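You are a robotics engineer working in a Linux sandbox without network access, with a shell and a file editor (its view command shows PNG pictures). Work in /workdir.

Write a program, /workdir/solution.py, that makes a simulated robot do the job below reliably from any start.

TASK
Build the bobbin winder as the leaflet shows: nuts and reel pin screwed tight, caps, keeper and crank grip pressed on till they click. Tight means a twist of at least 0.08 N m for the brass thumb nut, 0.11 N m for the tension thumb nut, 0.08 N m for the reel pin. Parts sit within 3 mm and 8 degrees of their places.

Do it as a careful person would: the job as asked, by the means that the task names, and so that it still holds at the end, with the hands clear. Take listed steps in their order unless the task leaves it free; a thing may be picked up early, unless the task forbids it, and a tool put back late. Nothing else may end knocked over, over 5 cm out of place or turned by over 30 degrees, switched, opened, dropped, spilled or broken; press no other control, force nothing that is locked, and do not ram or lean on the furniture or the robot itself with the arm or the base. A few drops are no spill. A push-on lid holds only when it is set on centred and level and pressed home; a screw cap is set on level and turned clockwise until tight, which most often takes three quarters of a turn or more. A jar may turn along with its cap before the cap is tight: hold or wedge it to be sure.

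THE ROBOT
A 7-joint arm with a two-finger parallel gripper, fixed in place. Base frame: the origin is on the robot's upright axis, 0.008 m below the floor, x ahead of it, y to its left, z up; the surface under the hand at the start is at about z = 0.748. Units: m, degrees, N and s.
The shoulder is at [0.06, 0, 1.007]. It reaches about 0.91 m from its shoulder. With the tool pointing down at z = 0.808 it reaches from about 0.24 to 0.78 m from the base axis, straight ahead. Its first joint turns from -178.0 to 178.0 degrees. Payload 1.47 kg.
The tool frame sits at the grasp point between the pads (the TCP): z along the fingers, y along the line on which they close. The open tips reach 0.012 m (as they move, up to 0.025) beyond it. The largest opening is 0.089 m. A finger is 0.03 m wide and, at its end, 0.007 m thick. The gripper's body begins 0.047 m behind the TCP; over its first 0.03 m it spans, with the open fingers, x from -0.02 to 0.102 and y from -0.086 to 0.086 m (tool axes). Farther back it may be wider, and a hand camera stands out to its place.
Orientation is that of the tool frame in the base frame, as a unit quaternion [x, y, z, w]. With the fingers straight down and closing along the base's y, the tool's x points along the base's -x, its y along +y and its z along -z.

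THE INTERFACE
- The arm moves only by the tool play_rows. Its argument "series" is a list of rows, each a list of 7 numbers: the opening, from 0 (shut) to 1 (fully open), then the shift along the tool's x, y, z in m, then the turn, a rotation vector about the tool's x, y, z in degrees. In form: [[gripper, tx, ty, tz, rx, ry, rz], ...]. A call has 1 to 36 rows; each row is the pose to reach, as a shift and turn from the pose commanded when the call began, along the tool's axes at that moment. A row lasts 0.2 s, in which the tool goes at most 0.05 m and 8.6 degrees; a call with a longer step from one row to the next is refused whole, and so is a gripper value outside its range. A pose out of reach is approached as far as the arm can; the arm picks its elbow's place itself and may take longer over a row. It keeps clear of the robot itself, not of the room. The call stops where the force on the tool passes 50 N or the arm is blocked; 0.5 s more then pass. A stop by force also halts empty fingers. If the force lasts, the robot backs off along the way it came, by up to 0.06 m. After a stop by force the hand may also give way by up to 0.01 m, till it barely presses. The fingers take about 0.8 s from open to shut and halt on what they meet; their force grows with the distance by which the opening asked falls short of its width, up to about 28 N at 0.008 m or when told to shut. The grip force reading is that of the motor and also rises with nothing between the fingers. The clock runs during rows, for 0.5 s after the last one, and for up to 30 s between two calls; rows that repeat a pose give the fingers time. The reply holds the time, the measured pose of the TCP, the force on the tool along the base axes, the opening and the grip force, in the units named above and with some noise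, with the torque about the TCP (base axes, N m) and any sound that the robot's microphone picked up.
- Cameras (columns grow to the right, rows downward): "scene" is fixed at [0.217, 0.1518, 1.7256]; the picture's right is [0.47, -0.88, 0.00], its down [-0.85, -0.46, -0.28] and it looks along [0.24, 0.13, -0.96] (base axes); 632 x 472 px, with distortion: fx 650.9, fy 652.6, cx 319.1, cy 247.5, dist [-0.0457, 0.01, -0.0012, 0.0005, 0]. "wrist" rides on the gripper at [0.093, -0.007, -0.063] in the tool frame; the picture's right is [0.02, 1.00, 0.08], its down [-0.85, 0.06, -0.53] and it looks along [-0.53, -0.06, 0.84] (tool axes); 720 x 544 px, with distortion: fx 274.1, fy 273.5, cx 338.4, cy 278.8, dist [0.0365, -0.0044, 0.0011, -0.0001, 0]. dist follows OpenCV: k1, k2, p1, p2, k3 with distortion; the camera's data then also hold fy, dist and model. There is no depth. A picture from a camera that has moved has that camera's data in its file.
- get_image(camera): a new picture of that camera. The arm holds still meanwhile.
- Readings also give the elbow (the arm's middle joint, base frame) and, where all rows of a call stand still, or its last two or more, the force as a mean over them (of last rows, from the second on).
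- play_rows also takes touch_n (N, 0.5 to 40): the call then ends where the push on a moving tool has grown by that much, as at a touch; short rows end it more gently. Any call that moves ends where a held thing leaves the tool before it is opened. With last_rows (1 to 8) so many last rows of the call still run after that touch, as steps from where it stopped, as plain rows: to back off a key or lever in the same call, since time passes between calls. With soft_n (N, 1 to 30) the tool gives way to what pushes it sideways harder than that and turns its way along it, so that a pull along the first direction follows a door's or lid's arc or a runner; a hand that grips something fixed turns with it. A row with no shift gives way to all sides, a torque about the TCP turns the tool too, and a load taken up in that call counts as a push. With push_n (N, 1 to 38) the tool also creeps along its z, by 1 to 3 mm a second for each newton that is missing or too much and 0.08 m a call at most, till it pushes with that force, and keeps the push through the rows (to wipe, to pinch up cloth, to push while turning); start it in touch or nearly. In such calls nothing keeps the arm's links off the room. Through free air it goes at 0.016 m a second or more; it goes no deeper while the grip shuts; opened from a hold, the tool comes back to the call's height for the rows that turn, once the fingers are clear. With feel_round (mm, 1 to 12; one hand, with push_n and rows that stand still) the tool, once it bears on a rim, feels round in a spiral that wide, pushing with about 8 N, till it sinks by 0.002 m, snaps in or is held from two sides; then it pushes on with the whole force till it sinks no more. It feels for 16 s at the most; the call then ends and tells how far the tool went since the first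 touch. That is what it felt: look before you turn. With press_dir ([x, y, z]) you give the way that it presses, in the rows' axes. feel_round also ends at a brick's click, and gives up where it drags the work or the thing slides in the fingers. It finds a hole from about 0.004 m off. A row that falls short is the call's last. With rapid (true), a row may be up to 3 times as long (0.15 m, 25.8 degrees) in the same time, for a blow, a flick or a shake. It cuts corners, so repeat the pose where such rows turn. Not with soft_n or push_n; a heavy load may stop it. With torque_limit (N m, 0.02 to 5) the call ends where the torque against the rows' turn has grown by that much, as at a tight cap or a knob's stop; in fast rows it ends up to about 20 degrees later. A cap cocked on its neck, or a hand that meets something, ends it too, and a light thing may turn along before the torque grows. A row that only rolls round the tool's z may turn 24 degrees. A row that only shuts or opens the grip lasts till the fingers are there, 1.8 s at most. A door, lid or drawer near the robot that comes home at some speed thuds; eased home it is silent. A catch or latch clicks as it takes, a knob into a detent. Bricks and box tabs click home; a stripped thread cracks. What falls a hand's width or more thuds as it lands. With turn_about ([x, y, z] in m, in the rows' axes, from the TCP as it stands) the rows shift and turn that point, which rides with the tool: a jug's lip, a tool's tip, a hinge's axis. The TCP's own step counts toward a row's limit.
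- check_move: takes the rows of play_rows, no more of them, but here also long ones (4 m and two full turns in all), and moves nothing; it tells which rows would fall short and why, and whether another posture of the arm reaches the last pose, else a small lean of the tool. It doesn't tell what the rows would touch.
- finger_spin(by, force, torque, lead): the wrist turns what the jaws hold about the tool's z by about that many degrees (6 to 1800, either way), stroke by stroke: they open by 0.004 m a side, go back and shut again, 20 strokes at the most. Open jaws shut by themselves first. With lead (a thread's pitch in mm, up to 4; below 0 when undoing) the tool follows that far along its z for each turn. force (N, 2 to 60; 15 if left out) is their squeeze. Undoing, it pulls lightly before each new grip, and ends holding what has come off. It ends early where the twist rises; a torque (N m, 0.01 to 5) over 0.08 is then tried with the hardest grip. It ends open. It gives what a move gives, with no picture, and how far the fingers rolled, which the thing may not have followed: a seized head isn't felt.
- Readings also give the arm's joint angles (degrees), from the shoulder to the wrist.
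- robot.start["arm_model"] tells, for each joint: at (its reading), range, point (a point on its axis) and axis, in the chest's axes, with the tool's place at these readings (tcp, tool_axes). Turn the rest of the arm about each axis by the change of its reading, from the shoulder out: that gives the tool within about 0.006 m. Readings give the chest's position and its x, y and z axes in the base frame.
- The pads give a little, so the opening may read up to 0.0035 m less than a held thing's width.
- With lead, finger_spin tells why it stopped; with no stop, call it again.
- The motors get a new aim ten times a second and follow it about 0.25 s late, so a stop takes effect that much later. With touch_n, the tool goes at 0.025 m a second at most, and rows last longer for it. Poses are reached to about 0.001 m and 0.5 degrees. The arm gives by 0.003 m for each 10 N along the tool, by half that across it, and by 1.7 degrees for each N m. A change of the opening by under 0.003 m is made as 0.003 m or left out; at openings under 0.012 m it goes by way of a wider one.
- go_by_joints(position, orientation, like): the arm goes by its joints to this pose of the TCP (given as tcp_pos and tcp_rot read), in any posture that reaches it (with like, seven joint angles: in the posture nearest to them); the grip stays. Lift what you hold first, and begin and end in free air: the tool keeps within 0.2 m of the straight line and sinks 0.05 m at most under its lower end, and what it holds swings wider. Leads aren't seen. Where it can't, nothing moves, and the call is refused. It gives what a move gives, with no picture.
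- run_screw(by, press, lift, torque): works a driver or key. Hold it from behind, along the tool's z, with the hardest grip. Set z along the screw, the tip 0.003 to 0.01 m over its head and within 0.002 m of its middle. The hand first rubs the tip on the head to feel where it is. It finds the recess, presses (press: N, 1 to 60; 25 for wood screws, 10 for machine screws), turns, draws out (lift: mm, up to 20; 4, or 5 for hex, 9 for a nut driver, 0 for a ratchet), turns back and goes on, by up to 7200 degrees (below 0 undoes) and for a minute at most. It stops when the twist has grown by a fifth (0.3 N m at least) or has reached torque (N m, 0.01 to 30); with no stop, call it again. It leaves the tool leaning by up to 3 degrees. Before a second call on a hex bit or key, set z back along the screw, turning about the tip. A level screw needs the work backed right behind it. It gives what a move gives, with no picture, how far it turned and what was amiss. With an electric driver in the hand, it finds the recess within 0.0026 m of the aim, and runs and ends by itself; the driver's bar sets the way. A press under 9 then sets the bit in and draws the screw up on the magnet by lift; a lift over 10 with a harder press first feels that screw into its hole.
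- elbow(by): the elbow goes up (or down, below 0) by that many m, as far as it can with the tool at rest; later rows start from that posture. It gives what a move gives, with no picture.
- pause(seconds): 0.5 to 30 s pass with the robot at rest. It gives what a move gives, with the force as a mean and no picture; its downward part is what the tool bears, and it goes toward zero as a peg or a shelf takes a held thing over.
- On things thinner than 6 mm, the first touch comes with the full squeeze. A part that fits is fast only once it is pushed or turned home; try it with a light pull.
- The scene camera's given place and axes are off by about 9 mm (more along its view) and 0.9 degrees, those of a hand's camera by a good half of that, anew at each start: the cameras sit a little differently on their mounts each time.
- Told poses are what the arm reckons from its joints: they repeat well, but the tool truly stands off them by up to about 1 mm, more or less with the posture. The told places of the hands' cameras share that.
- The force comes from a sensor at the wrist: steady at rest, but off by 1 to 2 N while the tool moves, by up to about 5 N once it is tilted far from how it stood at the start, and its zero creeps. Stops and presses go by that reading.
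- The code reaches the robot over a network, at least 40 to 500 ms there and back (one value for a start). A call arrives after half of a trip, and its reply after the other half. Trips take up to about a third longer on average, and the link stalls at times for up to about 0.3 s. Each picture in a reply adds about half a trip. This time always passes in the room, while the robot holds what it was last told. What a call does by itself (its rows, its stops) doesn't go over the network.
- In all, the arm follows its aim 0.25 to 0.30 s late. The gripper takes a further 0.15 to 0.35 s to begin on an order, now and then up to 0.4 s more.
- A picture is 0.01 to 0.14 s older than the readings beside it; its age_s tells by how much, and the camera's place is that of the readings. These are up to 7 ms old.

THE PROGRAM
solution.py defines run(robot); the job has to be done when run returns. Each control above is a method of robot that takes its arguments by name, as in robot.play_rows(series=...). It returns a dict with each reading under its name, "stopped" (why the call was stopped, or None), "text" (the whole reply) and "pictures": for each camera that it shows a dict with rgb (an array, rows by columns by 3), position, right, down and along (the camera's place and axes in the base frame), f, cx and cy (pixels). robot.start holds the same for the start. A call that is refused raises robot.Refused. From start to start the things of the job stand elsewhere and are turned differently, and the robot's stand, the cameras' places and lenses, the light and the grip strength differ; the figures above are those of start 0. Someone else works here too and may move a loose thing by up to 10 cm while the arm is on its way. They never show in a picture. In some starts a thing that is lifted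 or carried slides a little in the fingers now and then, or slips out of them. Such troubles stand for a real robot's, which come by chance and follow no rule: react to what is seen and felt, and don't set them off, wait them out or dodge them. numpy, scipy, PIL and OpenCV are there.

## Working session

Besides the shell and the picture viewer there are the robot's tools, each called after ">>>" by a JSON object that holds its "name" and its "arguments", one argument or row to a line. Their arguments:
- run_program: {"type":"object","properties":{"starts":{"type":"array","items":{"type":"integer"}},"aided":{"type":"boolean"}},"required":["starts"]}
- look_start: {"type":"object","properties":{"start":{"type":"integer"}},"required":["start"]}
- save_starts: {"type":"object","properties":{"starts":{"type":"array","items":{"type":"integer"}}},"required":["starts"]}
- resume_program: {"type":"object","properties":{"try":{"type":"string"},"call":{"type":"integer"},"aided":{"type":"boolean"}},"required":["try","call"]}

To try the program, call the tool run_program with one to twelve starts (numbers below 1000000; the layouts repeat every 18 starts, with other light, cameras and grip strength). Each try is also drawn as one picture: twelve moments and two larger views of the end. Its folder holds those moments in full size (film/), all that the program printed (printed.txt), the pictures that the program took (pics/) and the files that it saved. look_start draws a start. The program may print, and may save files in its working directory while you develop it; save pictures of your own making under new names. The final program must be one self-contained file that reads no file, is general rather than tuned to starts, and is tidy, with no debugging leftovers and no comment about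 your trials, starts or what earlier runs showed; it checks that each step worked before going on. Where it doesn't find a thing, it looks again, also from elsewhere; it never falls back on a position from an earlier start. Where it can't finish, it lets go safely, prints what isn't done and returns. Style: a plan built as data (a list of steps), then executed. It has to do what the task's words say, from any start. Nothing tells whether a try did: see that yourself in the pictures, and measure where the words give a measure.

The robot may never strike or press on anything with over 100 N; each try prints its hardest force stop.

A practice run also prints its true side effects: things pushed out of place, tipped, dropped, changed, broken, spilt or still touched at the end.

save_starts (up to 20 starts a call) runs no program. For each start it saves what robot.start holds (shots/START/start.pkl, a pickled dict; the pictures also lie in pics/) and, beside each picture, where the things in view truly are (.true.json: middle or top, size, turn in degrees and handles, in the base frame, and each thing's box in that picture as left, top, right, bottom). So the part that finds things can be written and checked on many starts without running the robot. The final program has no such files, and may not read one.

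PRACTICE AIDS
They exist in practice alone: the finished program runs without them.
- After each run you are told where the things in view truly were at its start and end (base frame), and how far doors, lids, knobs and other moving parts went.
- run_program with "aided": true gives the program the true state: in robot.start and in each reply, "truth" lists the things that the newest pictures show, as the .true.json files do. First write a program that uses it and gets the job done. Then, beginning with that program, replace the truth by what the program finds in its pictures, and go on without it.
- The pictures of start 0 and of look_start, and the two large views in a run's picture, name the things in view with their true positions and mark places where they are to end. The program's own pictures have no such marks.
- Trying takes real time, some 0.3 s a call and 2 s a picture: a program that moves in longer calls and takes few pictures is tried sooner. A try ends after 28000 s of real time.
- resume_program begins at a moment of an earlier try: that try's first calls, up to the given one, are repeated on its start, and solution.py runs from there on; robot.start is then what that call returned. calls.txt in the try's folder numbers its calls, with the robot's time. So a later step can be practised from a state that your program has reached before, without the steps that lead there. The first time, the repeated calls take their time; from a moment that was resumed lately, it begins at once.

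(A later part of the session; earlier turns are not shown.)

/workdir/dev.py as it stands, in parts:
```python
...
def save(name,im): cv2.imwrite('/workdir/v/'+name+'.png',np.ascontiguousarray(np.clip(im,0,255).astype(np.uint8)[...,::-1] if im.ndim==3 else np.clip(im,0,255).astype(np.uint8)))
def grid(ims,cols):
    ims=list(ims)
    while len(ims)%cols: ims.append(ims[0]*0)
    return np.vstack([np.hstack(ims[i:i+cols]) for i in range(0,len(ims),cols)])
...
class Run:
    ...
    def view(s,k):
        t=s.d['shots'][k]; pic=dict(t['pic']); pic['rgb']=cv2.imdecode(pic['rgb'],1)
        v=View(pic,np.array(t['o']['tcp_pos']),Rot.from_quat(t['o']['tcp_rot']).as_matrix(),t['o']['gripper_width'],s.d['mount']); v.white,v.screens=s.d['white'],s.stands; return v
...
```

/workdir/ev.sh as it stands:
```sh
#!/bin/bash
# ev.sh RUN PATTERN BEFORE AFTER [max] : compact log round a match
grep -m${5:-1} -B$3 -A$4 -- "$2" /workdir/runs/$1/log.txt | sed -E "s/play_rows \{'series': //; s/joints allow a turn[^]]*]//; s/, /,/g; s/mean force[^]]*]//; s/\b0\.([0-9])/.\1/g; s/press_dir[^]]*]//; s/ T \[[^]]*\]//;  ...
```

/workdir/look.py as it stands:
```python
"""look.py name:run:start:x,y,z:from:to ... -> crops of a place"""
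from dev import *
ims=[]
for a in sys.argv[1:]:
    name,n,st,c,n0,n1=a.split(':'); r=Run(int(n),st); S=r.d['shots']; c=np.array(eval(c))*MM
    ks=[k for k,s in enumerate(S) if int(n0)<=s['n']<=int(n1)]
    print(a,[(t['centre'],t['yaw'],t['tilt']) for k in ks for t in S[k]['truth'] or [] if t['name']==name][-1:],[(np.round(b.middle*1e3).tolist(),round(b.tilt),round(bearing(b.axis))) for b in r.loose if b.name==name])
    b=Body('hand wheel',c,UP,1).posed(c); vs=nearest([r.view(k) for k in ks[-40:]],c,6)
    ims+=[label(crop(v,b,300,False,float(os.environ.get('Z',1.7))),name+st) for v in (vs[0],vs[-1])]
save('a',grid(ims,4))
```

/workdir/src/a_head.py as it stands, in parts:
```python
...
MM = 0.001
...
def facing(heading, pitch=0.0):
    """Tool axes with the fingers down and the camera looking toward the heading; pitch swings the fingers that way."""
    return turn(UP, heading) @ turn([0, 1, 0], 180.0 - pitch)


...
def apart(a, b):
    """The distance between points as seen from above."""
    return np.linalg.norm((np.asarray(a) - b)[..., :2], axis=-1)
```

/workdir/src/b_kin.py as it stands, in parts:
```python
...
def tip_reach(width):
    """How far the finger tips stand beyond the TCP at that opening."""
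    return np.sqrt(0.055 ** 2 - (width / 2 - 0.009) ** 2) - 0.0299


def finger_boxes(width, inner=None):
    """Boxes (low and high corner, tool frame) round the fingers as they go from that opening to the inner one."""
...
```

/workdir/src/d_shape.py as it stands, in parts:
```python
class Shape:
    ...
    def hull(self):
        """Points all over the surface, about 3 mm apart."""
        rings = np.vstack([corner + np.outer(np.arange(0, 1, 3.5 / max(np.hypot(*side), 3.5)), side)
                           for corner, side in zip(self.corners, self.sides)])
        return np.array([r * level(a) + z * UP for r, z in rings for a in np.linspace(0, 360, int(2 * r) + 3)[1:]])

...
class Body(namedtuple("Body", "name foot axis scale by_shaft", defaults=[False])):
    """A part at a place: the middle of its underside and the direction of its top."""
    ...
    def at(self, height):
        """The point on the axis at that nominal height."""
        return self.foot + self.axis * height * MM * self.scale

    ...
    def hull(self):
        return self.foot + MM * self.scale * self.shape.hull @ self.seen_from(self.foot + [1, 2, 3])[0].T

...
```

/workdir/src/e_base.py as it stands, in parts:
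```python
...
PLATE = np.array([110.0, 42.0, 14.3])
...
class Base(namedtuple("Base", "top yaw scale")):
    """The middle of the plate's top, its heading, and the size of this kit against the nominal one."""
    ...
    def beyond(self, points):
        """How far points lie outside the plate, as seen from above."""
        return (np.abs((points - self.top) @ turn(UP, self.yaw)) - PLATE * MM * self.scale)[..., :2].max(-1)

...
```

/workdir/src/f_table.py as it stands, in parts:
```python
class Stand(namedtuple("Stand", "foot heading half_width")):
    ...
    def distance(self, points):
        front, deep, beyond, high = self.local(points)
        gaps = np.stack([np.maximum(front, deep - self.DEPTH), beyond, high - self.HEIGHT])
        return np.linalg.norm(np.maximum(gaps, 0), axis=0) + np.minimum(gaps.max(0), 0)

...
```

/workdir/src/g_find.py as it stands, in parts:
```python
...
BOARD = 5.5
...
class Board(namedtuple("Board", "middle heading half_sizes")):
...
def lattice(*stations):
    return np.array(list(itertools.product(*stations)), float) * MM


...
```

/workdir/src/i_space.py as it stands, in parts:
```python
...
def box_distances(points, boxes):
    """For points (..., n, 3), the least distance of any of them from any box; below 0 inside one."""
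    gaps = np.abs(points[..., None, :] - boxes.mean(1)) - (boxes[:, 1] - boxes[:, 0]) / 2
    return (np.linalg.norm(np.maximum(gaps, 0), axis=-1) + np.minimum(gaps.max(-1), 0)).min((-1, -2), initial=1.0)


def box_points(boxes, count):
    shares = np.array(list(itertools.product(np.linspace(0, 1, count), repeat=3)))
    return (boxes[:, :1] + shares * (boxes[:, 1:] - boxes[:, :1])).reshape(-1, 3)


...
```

```bash
cd /workdir && Z=1.3 python3 look.py "spacer collar:26:911:490,315,748:60:105" "spacer collar:26:1810:252,110,750:60:100" "tension spring:26:1891:625,340,745:560:600" "idler wheel:26:975:410,238,742:200:245" | cut -c1-200; python3 - <<'E'
from dev import *
for st,p in (('911',(490.5,315.4)),('1810',(252,118)),('1891',(624.8,339.8)),('975',(410.7,238.5))):
    r=Run(26,st); p=np.r_[p,750]*MM
    print(st,'table',r.base.table*1e3,'scale',r.base.scale,'boards',[Board(*t).beyond(p)*1e3 for t in r.d['boards']],'base',r.base.beyond(p)*1e3,BOARD,PLATE)
E
```

```text
spacer collar:26:911:490,315,748:60:105 [([0.199, 0.266, 0.748], 168.0, 0)] []
spacer collar:26:1810:252,110,750:60:100 [([0.421, -0.124, 0.766], -178.0, 0)] []
tension spring:26:1891:625,340,745:560:600 [([0.626, 0.34, 0.745], -24.0, 0)] []
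idler wheel:26:975:410,238,742:200:245 [([0.411, 0.238, 0.744], -95.0, 0)] []
911 table 743.4637106680793 scale 1.023039101797412 boards [np.float64(104.94696598257977), np.float64(181.98197076664093)] base 24.13151434082063 5.5 [110.   42.   14.3]
1810 table 748.9902011540778 scale 0.9430983639469476 boards [np.float64(19.005108316742763), np.float64(397.8504503870744)] base 157.86470477201513 5.5 [110.   42.   14.3]
1891 table 738.8294334513531 scale 1.0246465508855243 boards [np.float64(91.68600191037171), np.float64(155.52691829667822)] base 38.05407155869235 5.5 [110.   42.   14.3]
975 table 735.8154301002553 scale 1.0256258062070516 boards [np.float64(248.72997962119314), np.float64(20.53965027496024)] base 34.645747997675024 5.5 [110.   42.   14.3]
```

View /workdir/v/a.png

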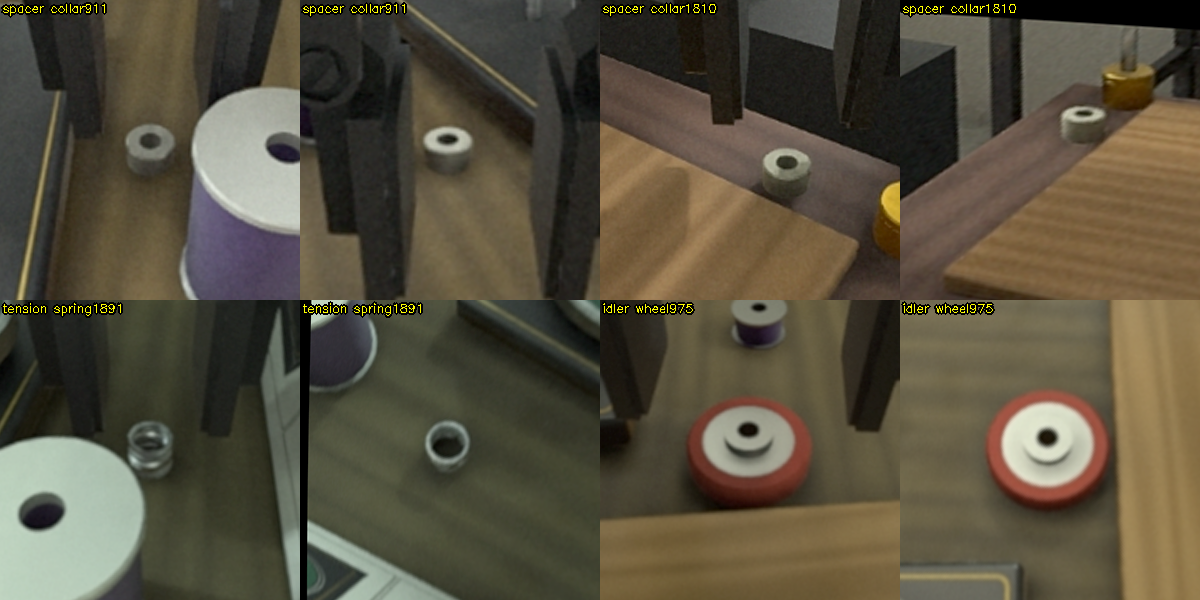

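```bash
cd /workdir && python3 - <<'E'
from dev import *
for st,p,h,pi,w,n in (('911',(490.5,315.4,775),-40,0,.0244,89),('911',(490.2,315.6,775.2),-220,0,.0244,107),('1891',(624.8,339.8,768.5),-220,0,.0227,594),('975',(410.7,238.5,765.5),-230,0,.0467,228),('1810',(252,121.8,781.7),-150,10,.0227,95)):
    r=Run(26,st); p=np.array(p)*MM; R=facing(h,pi); S=[s for s in r.d['states'] if s['n']<=n][-1]
    print(st,'tip',tip_reach(w)*1e3,'over table',(p[2]-tip_reach(w)-Base(*S['base']).table)*1e3)
    for t in S['loose']:
        B=Body(*t); P=(B.hull()-p)@R; d=np.array([box_distances(q[None],finger_boxes(w)) for q in P])
        if d.min()<.008 and apart(B.middle,p)>.015:
            T=[t['centre'] for s in r.d['shots'] if s['n']<=n for t in s['truth'] if t['name']==B.name][-1]
            print('  ',B.name,d.min()*1e3,P[d.argmin()]*1e3,'top centre in tool',(B.at(B.height/MM/B.scale)-p)@R*1e3,B.radius*1e3,B.middle*1e3,T)
    C=p+lattice((-15,15),(-w/2/MM-7,w/2/MM+7),[tip_reach(w)/MM])@R.T
    print('   boards',[Board(*t).beyond(C).min()*1e3 for t in S['boards']],'base',Base(*S['base']).beyond(C).min()*1e3)
E
```

```text
911 tip 25.00683017621761 over table 6.529459155703021
   thread reel 6.337413611107654 [-22.34  23.33 -13.89] top centre in tool [-38.69  22.63 -16.34] 16.368625628758593 [534.69 307.87 767.4 ] [0.534, 0.308, 0.768]
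   boards [np.float64(88.20591803937877), np.float64(166.029027327245)] base 3.973758961563649
911 tip 25.00683017621761 over table 6.72945915570311
   thread reel 6.695784465980684 [ 22.7  -23.37 -16.14] top centre in tool [ 39.05 -22.67 -16.14] 16.368625628758593 [534.69 307.87 767.4 ] [0.534, 0.308, 0.768]
   boards [np.float64(87.85286996876995), np.float64(166.38493196183052)] base 3.9267308572984994
1891 tip 25.0497725200023 over table 4.62079402864457
   boards [np.float64(75.28522347197445), np.float64(137.03320536690592)] base 17.36934682048989
975 tip 23.19498563894711 over table 6.4895842607977094
   boards [np.float64(230.36571802893917), np.float64(1.4371895515017803)] base 6.913373982696008
1810 tip 25.0497725200023 over table 7.66002632592
   spindle pulley 7.9755340063278055 [ 23.2  -31.24  -1.52] top centre in tool [ 24.96 -31.16  -1.83] 8.393575439127833 [257.99 161.24 764.08] [0.258, 0.161, 0.764]
   boards [np.float64(0.6621232792436149), np.float64(376.43815859989644)] base 138.07551809238421
```

```bash
cd /workdir && python3 - <<'E'
from dev import *
r=Run(26,'1891'); S=r.d['shots']; k=[i for i,s in enumerate(S) if s['n']==592][0]
r2=Run(26,'911'); k2=[i for i,s in enumerate(r2.d['shots']) if s['n']==87][0]
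save('a',grid([r.view(k).rgb,r.view(k+2).rgb,r2.view(k2).rgb,r2.view(k2+2).rgb],2))
p=np.array([624.8,339.8,768.5])*MM; R=facing(-220); P=p+box_points(finger_boxes(.0227),3)@R.T
print(r.stands,[s.distance(P).min() for s in r.stands])
E
./ev.sh 026_start1891 "met something" 0 22 1 | cut -c1-120 | grep -v PIC | tail -9; cat src/f_table.py | head -50; grep -n "def beyond" -A6 src/e_base.py
```

```text
[Stand(foot=array([0.62, 0.4 , 0.74]), heading=np.float64(45.47557905611832), half_width=np.float64(0.20100000000000018)), Stand(foot=array([ 1.07, -0.05,  0.74]), heading=np.float64(45.47557905611832), half_width=0.25)] [np.float64(0.0058134197383987), np.float64(0.3260781798414372)]
607 t1174 13} [.6294,.3315,.792] h-250 p0 F [.2,-.1,-.2] w .0232 .1 J32,48,-3 
# take tension spring 0 [] hold [-9. -0. 27.09] [-250. 0.]
# seen .20 [-1.04 .93]
609 t1176 6,touch_n: 5} [.6282,.3317,.7759] h-250 p0 F [.0,-.1,-.1] w .0232 .0 J32,49,-3 
610 t1178 5,touch_n: 5} [.6273,.3318,.7655] h-250 p-0 F [.0,.1,-.3] w .0232 .1 J33,50,-4 
611 t1179 2} [.6273,.3318,.7655] h-250 p-0 F [.1,-.1,-.1] w .0128 27.7 J33,50,-4 
612 t1180 3} [.6271,.3317,.791] h-250 p-0 F [.2,.1,-.5] w .0128 28.0 J33,48,-4 
613 t1185 15} [.3918,.2964,.7692] h86 p-60 F [.1,-.1,-.7] w .0128 27.7 J68,56,-17 
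614 t1186 2} [.3917,.2957,.7689] h86 p-60 F [.5,-.3,-.6] w .0208 .0 J68,56,-17 


class Stand(namedtuple("Stand", "foot heading half_width")):
    """A leaflet leaning back on its stand: the middle of its lower edge, the heading in which one faces it, half its width."""
    LEAN, DEPTH, HEIGHT = np.radians(18.0), 0.145, 0.315

    def place(self, deep, along):
        """A point on the table, so far behind and left of the middle of the lower edge."""
        return self.foot + deep * level(self.heading) + along * level(self.heading + 90)

    def local(self, points):
        """How far points are in front of the sheet, behind its lower edge, beyond its sides, and above the table."""
        deep, along, high = np.moveaxis((points - self.foot) @ turn(UP, self.heading), -1, 0)
        return high * np.sin(self.LEAN) - deep * np.cos(self.LEAN), deep, np.abs(along) - self.half_width, high

    def distance(self, points):
        front, deep, beyond, high = self.local(points)
        gaps = np.stack([np.maximum(front, deep - self.DEPTH), beyond, high - self.HEIGHT])
        return np.linalg.norm(np.maximum(gaps, 0), axis=0) + np.minimum(gaps.max(0), 0)

    def hides(self, eye, points):
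        near, far = self.local(eye)[0], self.local(points)[0]
        share = np.abs(near) / (np.abs(near) + np.abs(far) + 1e-9)
        _, _, beyond, high = self.local(eye + share[..., None] * (points - eye))
        return (near * far < 0) & (beyond < 0) & (high < self.HEIGHT)


def paper_edges(views, middle, half_size):
    """A function that tells how strong a step from table to paper is along lines, given by heading, distances and stations."""
    chart = Chart(middle, 0.0, (half_size, half_size), 1.5 * MM)
    layers = []
    for view in views:
        colours, shown = view.from_above(chart.points)
        layers.append(np.ma.masked_array(colours.min(-1) - 0.5 * np.ptp(colours, axis=-1), ~shown))
    pale = np.ma.median(np.ma.stack(layers), 0).filled(np.nan)

    def steps(heading, ahead, along):
        line = middle + np.multiply.outer(ahead, level(heading))[..., None, :] + np.outer(along, level(heading + 90))
        paper, wood = (ndimage.map_coordinates(pale, np.moveaxis(chart.index(line + d * level(heading)), -1, 0), order=1)
                       for d in (3 * MM, -3 * MM))
        return np.clip(np.nan_to_num(paper - wood), 0, None)

    return steps


def best_run(flags):
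    """The ends of the stretch in which true flags outnumber false ones the most."""
    gain = np.cumsum(np.where(flags, 1, -1))
    return np.unravel_index(np.triu(gain[None] - gain[:, None]).argmax(), (len(gain),) * 2)

24:    def beyond(self, points):
25-        """How far points lie outside the plate, as seen from above."""
26-        return (np.abs((points - self.top) @ turn(UP, self.yaw)) - PLATE * MM * self.scale)[..., :2].max(-1)
27-
28-    def gold_line(self):
29-        a, b = GOLD_LINE
30-        long = [(x, side * b, 0, 1, 0, 0) for side in (-1, 1) for x in np.linspace(5 - a, a - 5, 50)]
```

View /workdir/v/a.png

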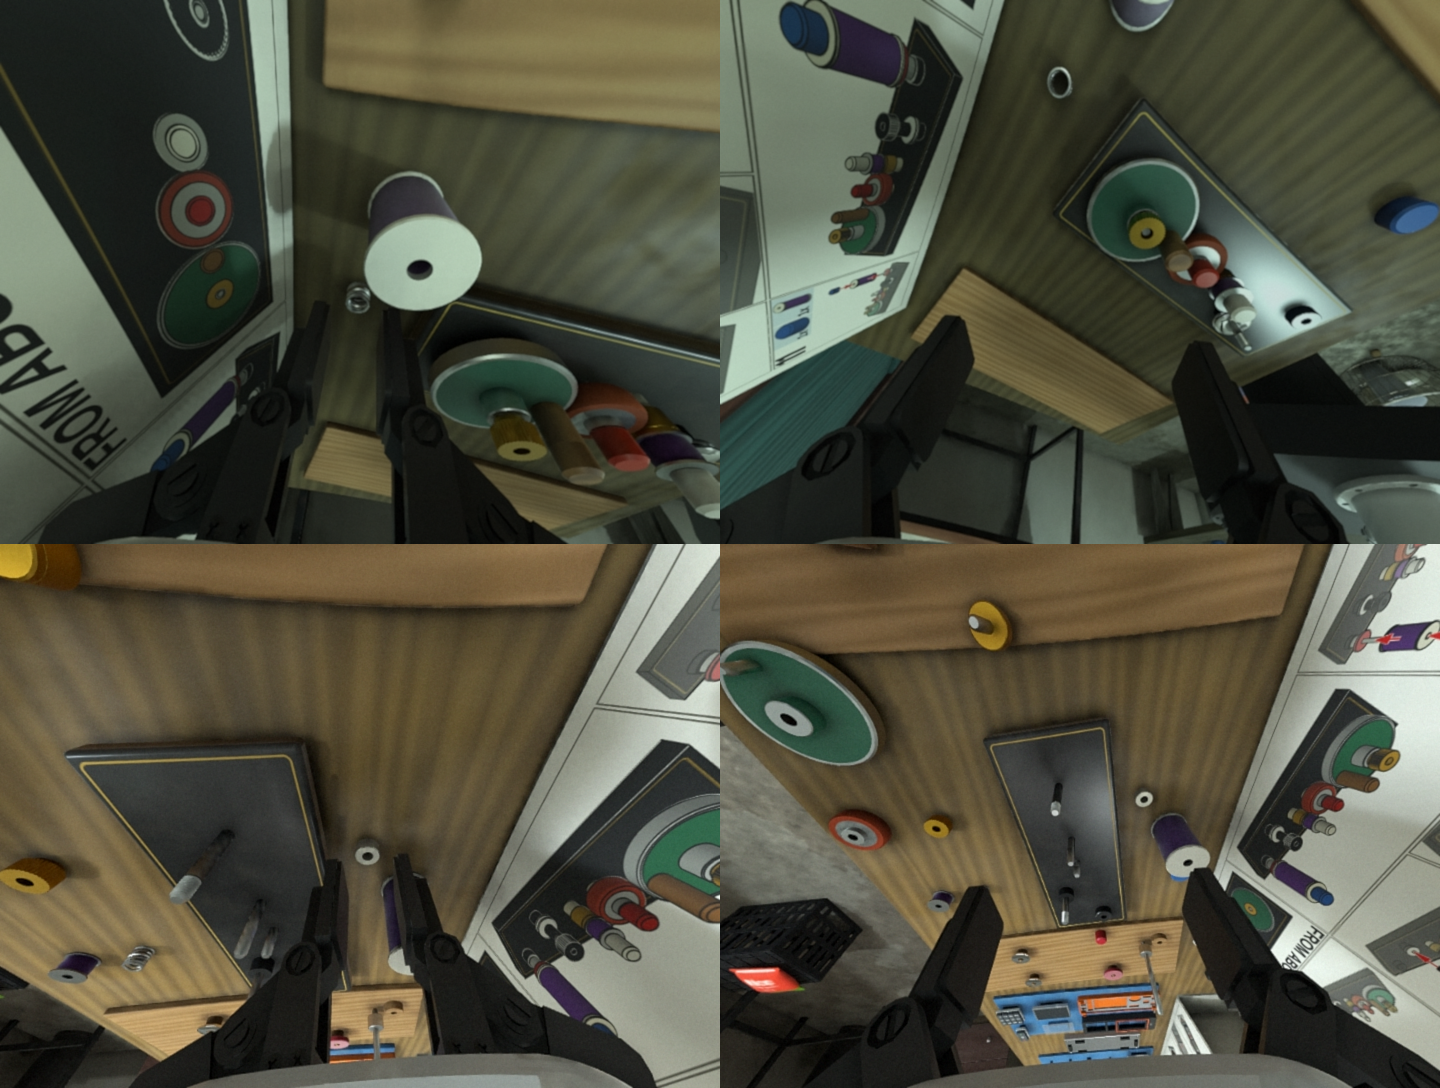

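```bash
cd /workdir && python3 - <<'E'
from dev import *
for st in ('911','1891','1810'):
    r=Run(26,st); T=[t for s in r.d['shots'][:8] for t in s['truth'] if t['name']=='winder base'][0]; print(np.array(T['size'])*1e3/r.base.scale/2)
E
cat src/c_view.py src/d_shape.py
```

```text
[109.97  42.03  25.41]
[109.79  41.97  25.37]
[110.27  41.88  25.45]


def slopes_of(colours):
    """Products of an image's gradients: xx, xy and yy."""
    x, y = (cv2.Sobel(np.sqrt(colours + 10), -1, *order, scale=1 / 8) for order in ((1, 0), (0, 1)))
    return np.dstack([(x * x).sum(2), (x * y).sum(2), (y * y).sum(2)])


class View:
    """A picture with its camera, whose told place is corrected by the mount's error (a shift and a rotation vector)."""

    def __init__(self, picture, tcp, tool, width, mount=np.zeros(6)):
        self.rgb = np.asarray(picture["rgb"], np.uint8)
        self.focal = np.array([picture["f"], picture.get("fy", picture["f"])])
        self.centre = np.array([picture["cx"], picture["cy"]])
        self.dist = np.array(picture.get("dist", np.zeros(5)), float)
        self.told_eye = np.array(picture["position"], float)
        self.told_axes = Rot.from_matrix(np.column_stack([picture[k] for k in ("right", "down", "along")])).as_matrix()
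        self.tcp, self.tool, self.width = tcp, tool, width
        self.correct(mount)
        self.clear = self.beside_fingers()
        self.white, self.shade, self.screens = np.full(3, 160.0), 1.0, []

    @cached_property
    def packed_slopes(self):
        return np.round(256 * slopes_of(cv2.GaussianBlur(np.float32(self.rgb), (0, 0), 0.7))).astype(np.int16)

    def slopes(self, points):
        return self.sample(self.project(points), self.packed_slopes) / 256

    def correct(self, mount):
        self.eye = self.told_eye + self.tool @ mount[:3]
        self.axes = self.told_axes @ Rot.from_rotvec(mount[3:6]).as_matrix()

    def project(self, points):
        """Pixels of points; those behind the camera or far to its side land well outside the picture."""
        local = (np.asarray(points) - self.eye) @ self.axes
        depth = np.maximum(local[..., 2], 1e-6)
        x, y = local[..., 0] / depth, local[..., 1] / depth
        k1, k2, p1, p2, k3 = self.dist
        r2 = x * x + y * y
        sane = r2 < 3.2
        x, y, r2 = np.where(sane, x, 0.0), np.where(sane, y, 0.0), np.where(sane, r2, 0.0)
        gain = 1 + r2 * (k1 + r2 * (k2 + r2 * k3))
        bent = np.stack([x * gain + 2 * p1 * x * y + p2 * (r2 + 2 * x * x),
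                         y * gain + p1 * (r2 + 2 * y * y) + 2 * p2 * x * y], -1)
        return np.where(sane[..., None], bent * self.focal + self.centre, -5000.0)

    def rays(self, pixels):
        K = np.array([[self.focal[0], 0, self.centre[0]], [0, self.focal[1], self.centre[1]], [0, 0, 1]])
        flat = cv2.undistortPointsIter(np.reshape(pixels, (-1, 1, 2)).astype(float), K, self.dist, None, None,
                                       (cv2.TERM_CRITERIA_COUNT, 20, 0))[:, 0]
        return unit(np.column_stack([flat, np.ones(len(flat))])) @ self.axes.T

    def on_level(self, pixels, z):
        rays = self.rays(pixels)
        return self.eye + rays * ((z - self.eye[2]) / np.minimum(rays[:, 2], -1e-3))[:, None]

    def inside(self, pixels, border=2):
        rows, columns = self.rgb.shape[:2]
        return (pixels >= border).all(-1) & (pixels[..., 0] < columns - 1 - border) & (pixels[..., 1] < rows - 1 - border)

    def sample(self, pixels, image=None):
        image = self.rgb if image is None else image
        flat = np.reshape(pixels, (-1, 2)).astype(np.float32)
        count = len(flat)
        grid = np.resize(flat, (count // 512 + 1, 512, 2)) if count else np.zeros((1, 1, 2), np.float32)
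        values = cv2.remap(image, grid, None, cv2.INTER_LINEAR, borderMode=cv2.BORDER_REPLICATE).astype(np.float32)
        return values.reshape((-1,) + image.shape[2:])[:count].reshape(np.shape(pixels)[:-1] + image.shape[2:])

    def beside_fingers(self):
        """A mask of the pixels that the fingers don't hide."""
        mask = np.full(self.rgb.shape[:2], 255, np.uint8)
        lattice = np.array(list(itertools.product(np.linspace(0, 1, 7), repeat=3)))
        for low, high in finger_boxes(self.width):
            pixels = self.project(self.tcp + (low + lattice * (high - low)) @ self.tool.T)
            pixels = pixels[pixels[:, 0] > -4000]
            if len(pixels) > 2:
                cv2.fillConvexPoly(mask, cv2.convexHull(pixels.round().astype(np.int32)), 0)
        return mask

    def shows(self, pixels, border=2):
        return self.inside(pixels, border) & (self.sample(pixels, self.clear) == 255)

    def from_above(self, points):
        """The colours at these points, and which of them are in view."""
        pixels = self.project(points)
        return self.sample(pixels), self.shows(pixels)

    def sees(self, points, border=2):
        seen = self.shows(self.project(points), border)
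        for screen in self.screens:
            seen &= ~screen.hides(self.eye, points)
        return seen

    def past(self, bodies):
        """This view, with what these bodies hide left out."""
        view = copy.copy(self)
        view.screens = self.screens + bodies
        return view

    def fineness(self, points):
        """Pixels to the mm at these points, or 0 where they are hidden."""
        offset = points - self.eye
        distance = np.linalg.norm(offset, axis=-1)
        return self.sees(points, 20) * self.focal[0] * MM / distance * np.sqrt(np.abs(offset[..., 2]) / distance)

    def across(self, points, tangents):
        """Pixels of points on a line, and the picture's directions across that line."""
        pixels = self.project(points)
        along = unit(self.project(points + 1e-4 * tangents) - pixels)
        return pixels, np.column_stack([along[:, 1], -along[:, 0]])


class Chart:
    """A level grid of points."""

    def __init__(self, middle, heading, half_sizes, cell):
        self.axes, self.cell = turn(UP, heading), cell
        self.corner = middle - self.axes @ np.r_[half_sizes, 0.0]
        self.shape = tuple(int(2 * half / cell) + 1 for half in half_sizes)
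        self.points = self.point(np.moveaxis(np.indices(self.shape), 0, -1))

    def point(self, index):
        return self.corner + self.cell * np.asarray(index, float) @ self.axes[:, :2].T

    def index(self, point):
        return (point - self.corner) @ self.axes[:, :2] / self.cell


def peaks_along(strength, offsets):
    """For each row, the offset of its highest value, between the samples, and that value (0 at a row's end)."""
    rows, best = np.arange(len(strength)), strength.argmax(1)
    k = np.clip(best, 1, len(offsets) - 2)
    before, at, after = strength[rows, k - 1], strength[rows, k], strength[rows, k + 1]
    between = np.clip(0.5 * (before - after) / np.minimum(before - 2 * at + after, -1e-9), -1, 1)
    return offsets[k] + between * (offsets[1] - offsets[0]), np.where(k == best, at, 0.0)


class Shape:
    """A turned part: its section as (radius, height, finish) in mm, from its underside outward, up and over the top."""

    def __init__(self, *section):
        self.corners = np.array([row[:2] for row in section], float)
        self.finishes = [row[2] for row in section[1:]]
        self.sides = np.diff(self.corners, axis=0)
        self.normals = unit(self.sides[:, ::-1] * [1, -1])
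        self.radius, self.height = self.corners.max(0)

    @cached_property
    def hull(self):
        """Points all over the surface, about 3 mm apart."""
        rings = np.vstack([corner + np.outer(np.arange(0, 1, 3.5 / max(np.hypot(*side), 3.5)), side)
                           for corner, side in zip(self.corners, self.sides)])
        return np.array([r * level(a) + z * UP for r, z in rings for a in np.linspace(0, 360, int(2 * r) + 3)[1:]])

    def hits(self, starts, directions):
        """For each ray and each face, the distance at which it meets the face (infinite if it doesn't)."""
        p, v = starts[:, None], directions[:, None]
        outward, upward = self.normals.T
        gap = (self.normals * self.corners[:-1]).sum(1) - upward * p[..., 2]
        slope = upward * v[..., 2]
        a = outward ** 2 * (v[..., :2] ** 2).sum(-1) - slope ** 2
        b = outward ** 2 * (p * v)[..., :2].sum(-1) + gap * slope
        c = outward ** 2 * (p[..., :2] ** 2).sum(-1) - gap ** 2
        root = np.sqrt(np.maximum(b * b - a * c, 0))
        t = np.stack([-b - root, -b + root]) / np.where(np.abs(a) < 1e-12, 1e-12, a)
        r = np.hypot(p[..., 0] + t * v[..., 0], p[..., 1] + t * v[..., 1]) - self.corners[:-1, 0]
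        z = p[..., 2] + t * v[..., 2] - self.corners[:-1, 1]
        along = (r * self.sides[:, 0] + z * self.sides[:, 1]) / (self.sides ** 2).sum(1)
        met = (np.abs(r * outward + z * upward) < 1e-3) & (along >= 0) & (along <= 1) & (t > 0.3)
        return np.where(met, t, np.inf).min(0)

    def in_sight(self, points, eye):
        return np.isinf(self.hits(points, unit(eye - points))).all(1)

    def edges(self, eye):
        """Points and directions of the edges seen from an eye in the plane y = 0."""
        counts = np.clip(4 * self.corners[1:-1, 0], 8, 56).astype(int)
        k = np.repeat(np.arange(1, len(self.corners) - 1), counts)
        angle = np.concatenate([(np.arange(n) + 0.5) * 2 * np.pi / n for n in counts])
        r, z = self.corners[k].T
        toward = np.column_stack([eye[0] * np.cos(angle) - r, eye[2] - z])
        before, after = (self.normals[k - 1] * toward).sum(1) > 0, (self.normals[k] * toward).sum(1) > 0
        finishes = np.array(self.finishes)
        sharp = ((self.normals[k - 1] * self.normals[k]).sum(1) < 0.6) | (finishes[k - 1] != finishes[k])
        drawn = (before != after) | (before & sharp)
        points = [np.column_stack([r * np.cos(angle), r * np.sin(angle), z])[drawn]]
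        tangents = [np.column_stack([-np.sin(angle), np.cos(angle), 0 * z])[drawn]]
        for corner, side, (outward, upward) in zip(self.corners, self.sides, self.normals):
            cosine = (corner[0] - upward * (eye[2] - corner[1]) / max(outward, 0.1)) / max(eye[0], 1e-6)
            if outward > 0.9 and abs(cosine) < 1 and side[1] > 2.5:
                n = int(np.clip(side[1] * eye[0] / np.linalg.norm(eye) / 1.3, 1, 24))
                r, z = (corner + side * ((np.arange(n) + 0.5) / n)[:, None]).T
                for sine in np.sqrt(1 - cosine ** 2) * np.array([-1, 1]):
                    points.append(np.column_stack([r * cosine, r * sine, z]))
                    tangents.append(np.tile(unit([side[0] * cosine, side[0] * sine, side[1]]), (n, 1)))
        points, tangents = np.vstack(points), np.vstack(tangents)
        seen = self.in_sight(points, eye)
        return points[seen], tangents[seen]

    def faces(self, eye):
        """Points spread evenly over what is seen from the eye, and the face that each lies on."""
        middle = np.array([0, 0, self.height / 2])
        toward = unit(eye - middle)
        rise = np.array([-toward[2], 0, toward[0]])
        half = self.radius * abs(toward[2]) + self.height / 2 * toward[0]
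        pitch = np.sqrt(half * self.radius) / 6
        a, b = np.meshgrid(np.arange(pitch / 2 - half, half, pitch), np.arange(pitch / 2 - self.radius, self.radius, pitch))
        rays = unit(middle + np.outer(a, rise) + np.outer(b, [0, 1, 0]) - eye)
        distances = self.hits(np.tile(eye, (len(rays), 1)), rays)
        met = np.isfinite(distances).any(1)
        return eye + rays[met] * distances[met].min(1)[:, None], distances[met].argmin(1)


def ring(bore, radius, height, finish):
    return Shape((bore, 2), (bore, 0, "bore"), (radius, 0, finish), (radius, height, finish), (bore, height, finish),
                 (bore, 2, "bore"))


def cap(bore, radius, height, chamfer, finish):
    return Shape((0, 7), (bore, 7, "bore"), (bore, 0, "bore"), (radius, 0, finish), (radius, height - 1.1 * chamfer, finish),
                 (radius - chamfer, height, finish), (0, height, finish))


def post(radius, height):
    return Shape((0, 0), (radius, 0, "grey"), (radius, height - 1.7, "grey"), (radius - 0.9, height, "grey"), (0, height, "grey"))


SHAPES = {
    "spacer collar": ring(3.15, 7, 7.9, "white"),
    "spindle pulley": Shape((0, 9), (3.1, 9, "bore"), (3.1, 0, "bore"), (8.9, 0, "brass"), (8.9, 11.8, "brass"),
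                            (2.75, 11.8, "brass"), (2.75, 30.3, "chrome"), (1.9, 32, "steel"), (0, 32, "steel")),
    "idler wheel": Shape((3.1, 2), (3.1, 0, "bore"), (13, 0, "steel"), (17, 0, "orange"), (18, 1.8, "orange"),
                         (18, 8.1, "orange"), (17, 9.9, "orange"), (13, 9.9, "orange"), (7, 9.9, "steel"),
                         (7, 14, "steel"), (3.1, 14, "steel"), (3.1, 2, "bore")),
    "hand wheel": Shape((3.1, 2), (3.1, 0, "bore"), (31.9, 0, "chrome"), (31.9, 8.7, "chrome"), (30.7, 10, "steel"),
                        (29.4, 10, "steel"), (9, 10, "green"), (9, 19.6, "chrome"), (3.1, 19.6, "steel"), (3.1, 2, "bore")),
    "idler cap": cap(3, 7, 12, 1.5, "red"),
    "brass thumb nut": ring(3, 8.9, 10.7, "brass"),
    "crank grip": Shape((0, 16), (2.6, 16, "bore"), (2.6, 0, "bore"), (7, 0, "wood"), (7, 16, "wood"),
                        (7, 23.6, "solid wood"), (5.2, 25.7, "solid wood"), (0, 25.7, "solid wood")),
    "bobbin": Shape((3, 2), (3, 0, "bore"), (10.2, 0, "steel"), (10.2, 0.8, "steel"), (8.6, 0.8, "steel"),
                    (8.6, 10.9, "purple"), (10.2, 10.9, "steel"), (10.2, 11.7, "steel"), (3, 11.7, "steel"), (3, 2, "bore")),
    "bobbin keeper": cap(2.8, 6.5, 13, 1.3, "white"),
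    "tension disc": Shape((3.2, 1), (3.2, 0, "chrome"), (6, 0, "steel"), (12, 1.4, "steel"), (6, 3, "steel"),
                          (3.2, 3, "steel"), (3.2, 1, "chrome")),
    "tension spring": ring(4.8, 6.3, 11.8, "steel"),
    "tension thumb nut": ring(3.1, 10.95, 11, "black"),
    "reel pin": Shape((0, 0), (2.9, 0, "steel"), (2.9, 6.5, "steel"), (7.9, 6.5, "steel"), (7.9, 16.4, "chrome"),
                      (3, 16.4, "steel"), (3, 74.7, "chrome"), (2.1, 76.4, "steel"), (0, 76.4, "steel")),
    "felt washer": Shape((3.1, 2), (3.1, 0, "chrome"), (13.9, 0, "red"), (13.9, 3.9, "red"), (3.1, 3.9, "red"),
                         (3.1, 2, "chrome")),
    "thread reel": Shape((3.4, 2), (3.4, 0, "bore"), (16, 0, "white"), (16, 2.5, "white"), (15, 2.5, "white"),
                         (15, 44.4, "purple"), (16, 44.4, "white"), (16, 46.8, "white"), (3.4, 46.8, "white"),
                         (3.4, 2, "bore")),
    "reel cap": cap(3, 10, 12, 1.3, "blue"),
    "pin holder": ring(3.3, 9.3, 7.5, "wood"),
    "wheel post": post(3, 37),
    "idler post": post(3, 30.3),
    "spindle post": post(3, 16.8),
    "tension post": Shape((0, 0), (8, 0, "black"), (8, 7.7, "black"), (2.9, 7.7, "black"), (2.9, 33.6, "steel"),
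                          (1.9, 35.5, "steel"), (0, 35.5, "steel")),
    "reel boss": ring(3.1, 9, 7.5, "black"),
    "crank pin": post(2.4, 15.9),
}
# Where each part is held: its radius there, and the heights between which the pads should cover it.
# The reel pin is held by its shaft if it has fallen over.
BANDS = {"spacer collar": (7, 1.8, 7.9), "spindle pulley": (8.9, 2.5, 11.8), "idler wheel": (18, 1.8, 8.1),
         "hand wheel": (31.9, 1.8, 8.7), "idler cap": (7, 2.5, 10.4), "brass thumb nut": (8.9, 2.2, 10.7),
         "crank grip": (7, 6, 23.6), "bobbin": (10.2, 1.6, 11.7), "bobbin keeper": (6.5, 2.5, 11.5),
         "tension disc": (12, -1.2, 2.5), "tension spring": (6.3, 2, 11.8), "tension thumb nut": (10.95, 2, 11),
         "reel pin": (7.9, 10.2, 16.4), "felt washer": (13.9, -1, 3.9), "thread reel": (16, 20, 46.8),
         "reel cap": (10, 2.5, 10.5), "shaft": (3, 52, 74)}


class Body(namedtuple("Body", "name foot axis scale by_shaft", defaults=[False])):
    """A part at a place: the middle of its underside and the direction of its top."""

    @property
    def band(self):
        return BANDS["shaft" if self.by_shaft else self.name]

    @property
    def shape(self):
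        return SHAPES[self.name]

    @property
    def radius(self):
        return self.shape.radius * MM * self.scale

    @property
    def height(self):
        return self.shape.height * MM * self.scale

    @property
    def middle(self):
        return self.foot + self.axis * self.height / 2

    @property
    def tilt(self):
        return np.degrees(np.arccos(np.clip(self.axis[2], -1, 1)))

    def posed(self, middle, axis=None):
        axis = self.axis if axis is None else unit(axis)
        return self._replace(foot=middle - axis * self.height / 2, axis=axis)

    def flipped(self):
        return self.posed(self.middle, -self.axis)

    def at(self, height):
        """The point on the axis at that nominal height."""
        return self.foot + self.axis * height * MM * self.scale

    def moved(self, p, R):
        return self._replace(foot=p + R @ self.foot, axis=R @ self.axis)

    def within(self, p, R):
        return self._replace(foot=(self.foot - p) @ R, axis=self.axis @ R)

    def hull(self):
        return self.foot + MM * self.scale * self.shape.hull @ self.seen_from(self.foot + [1, 2, 3])[0].T

    def seen_from(self, eye):
        """The part's axes, turned toward the eye, and the eye in them in nominal mm."""
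        side = unit(np.cross(self.axis, eye - self.foot + [1e-7, 2e-7, 0]))
        axes = np.column_stack([np.cross(side, self.axis), side, self.axis])
        return axes, (eye - self.foot) @ axes / (MM * self.scale)

    def hides(self, eye, points):
        axes, local_eye = self.seen_from(eye)
        local = np.reshape(points - self.foot, (-1, 3)) @ axes / (MM * self.scale)
        return ~self.shape.in_sight(local, local_eye).reshape(np.shape(points)[:-1])

    def edges(self, eye):
        axes, local_eye = self.seen_from(eye)
        points, tangents = self.shape.edges(local_eye)
        return self.foot + MM * self.scale * points @ axes.T, tangents @ axes.T

    def faces(self, eye):
        axes, local_eye = self.seen_from(eye)
        points, faces = self.shape.faces(local_eye)
        return self.foot + MM * self.scale * points @ axes.T, faces


def trace_edges(view, body, reach):
    """The body's edge points that are in view, the directions across them, and how far off and how strong the edges are."""
    points, tangents = body.edges(view.eye)
    pixels, normals = view.across(points, tangents)
    shown = view.sees(points, 4)
    points, pixels, normals = points[shown], pixels[shown], normals[shown]
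    offsets = np.arange(-reach - 1.5, reach + 1.51, 0.5)
    colours = np.sqrt(view.sample(pixels[:, None] + normals[:, None] * offsets[:, None]) + 10)
    slope = np.linalg.norm(colours[:, 4:] + colours[:, 3:-1] - colours[:, 1:-3] - colours[:, :-4], axis=2) / 3
    offsets = offsets[2:-2]
    crest = slope >= ndimage.maximum_filter1d(slope, 3, axis=1)
    chosen = (slope * crest * np.exp(-(offsets / reach) ** 2)).argmax(1)
    shift, strength = peaks_along(slope * (np.abs(np.arange(len(offsets)) - chosen[:, None]) <= 1), offsets)
    return points, normals, shift, strength


def fit_body(views, body, shifts, turns=(), reaches=(3, 2, 1.5)):
    """Shifts a body along, and turns it about, the given vectors till its edges lie on those in the pictures.

    A vector's length tells how far off the body may be that way."""
    shifts, turns = np.reshape(shifts, (-1, 3)), np.reshape(turns, (-1, 3))
    total = np.zeros(len(shifts) + len(turns))
    for reach in reaches:
        rows, misses, weights = [np.zeros((0, len(total)))], [[]], [[]]
        for view in views:
            points, normals, miss, strength = trace_edges(view, body, reach)
            moves = np.concatenate([shifts[:, None] + 0 * points, np.cross(turns[:, None], points - body.middle)])
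            rows.append(((view.project(points + 0.01 * moves) - view.project(points)) * normals).sum(-1).T / 0.01)
            misses.append(miss)
            weights.append(np.clip(strength / 0.8, 0, 1) ** 2)
        rows, misses, weights = np.vstack(rows), np.concatenate(misses), np.concatenate(weights)
        change = np.zeros(len(total))
        for _ in range(5):
            weighted = rows.T * weights / (1 + ((misses - rows @ change) / (0.35 * reach)) ** 2)
            change = np.linalg.solve(weighted @ rows + 2 * np.eye(len(total)), weighted @ misses - 2 * total)
        total += change
        body = body.posed(body.middle + change[:len(shifts)] @ shifts,
                          Rot.from_rotvec(change[len(shifts):] @ turns).apply(body.axis))
    return body
```

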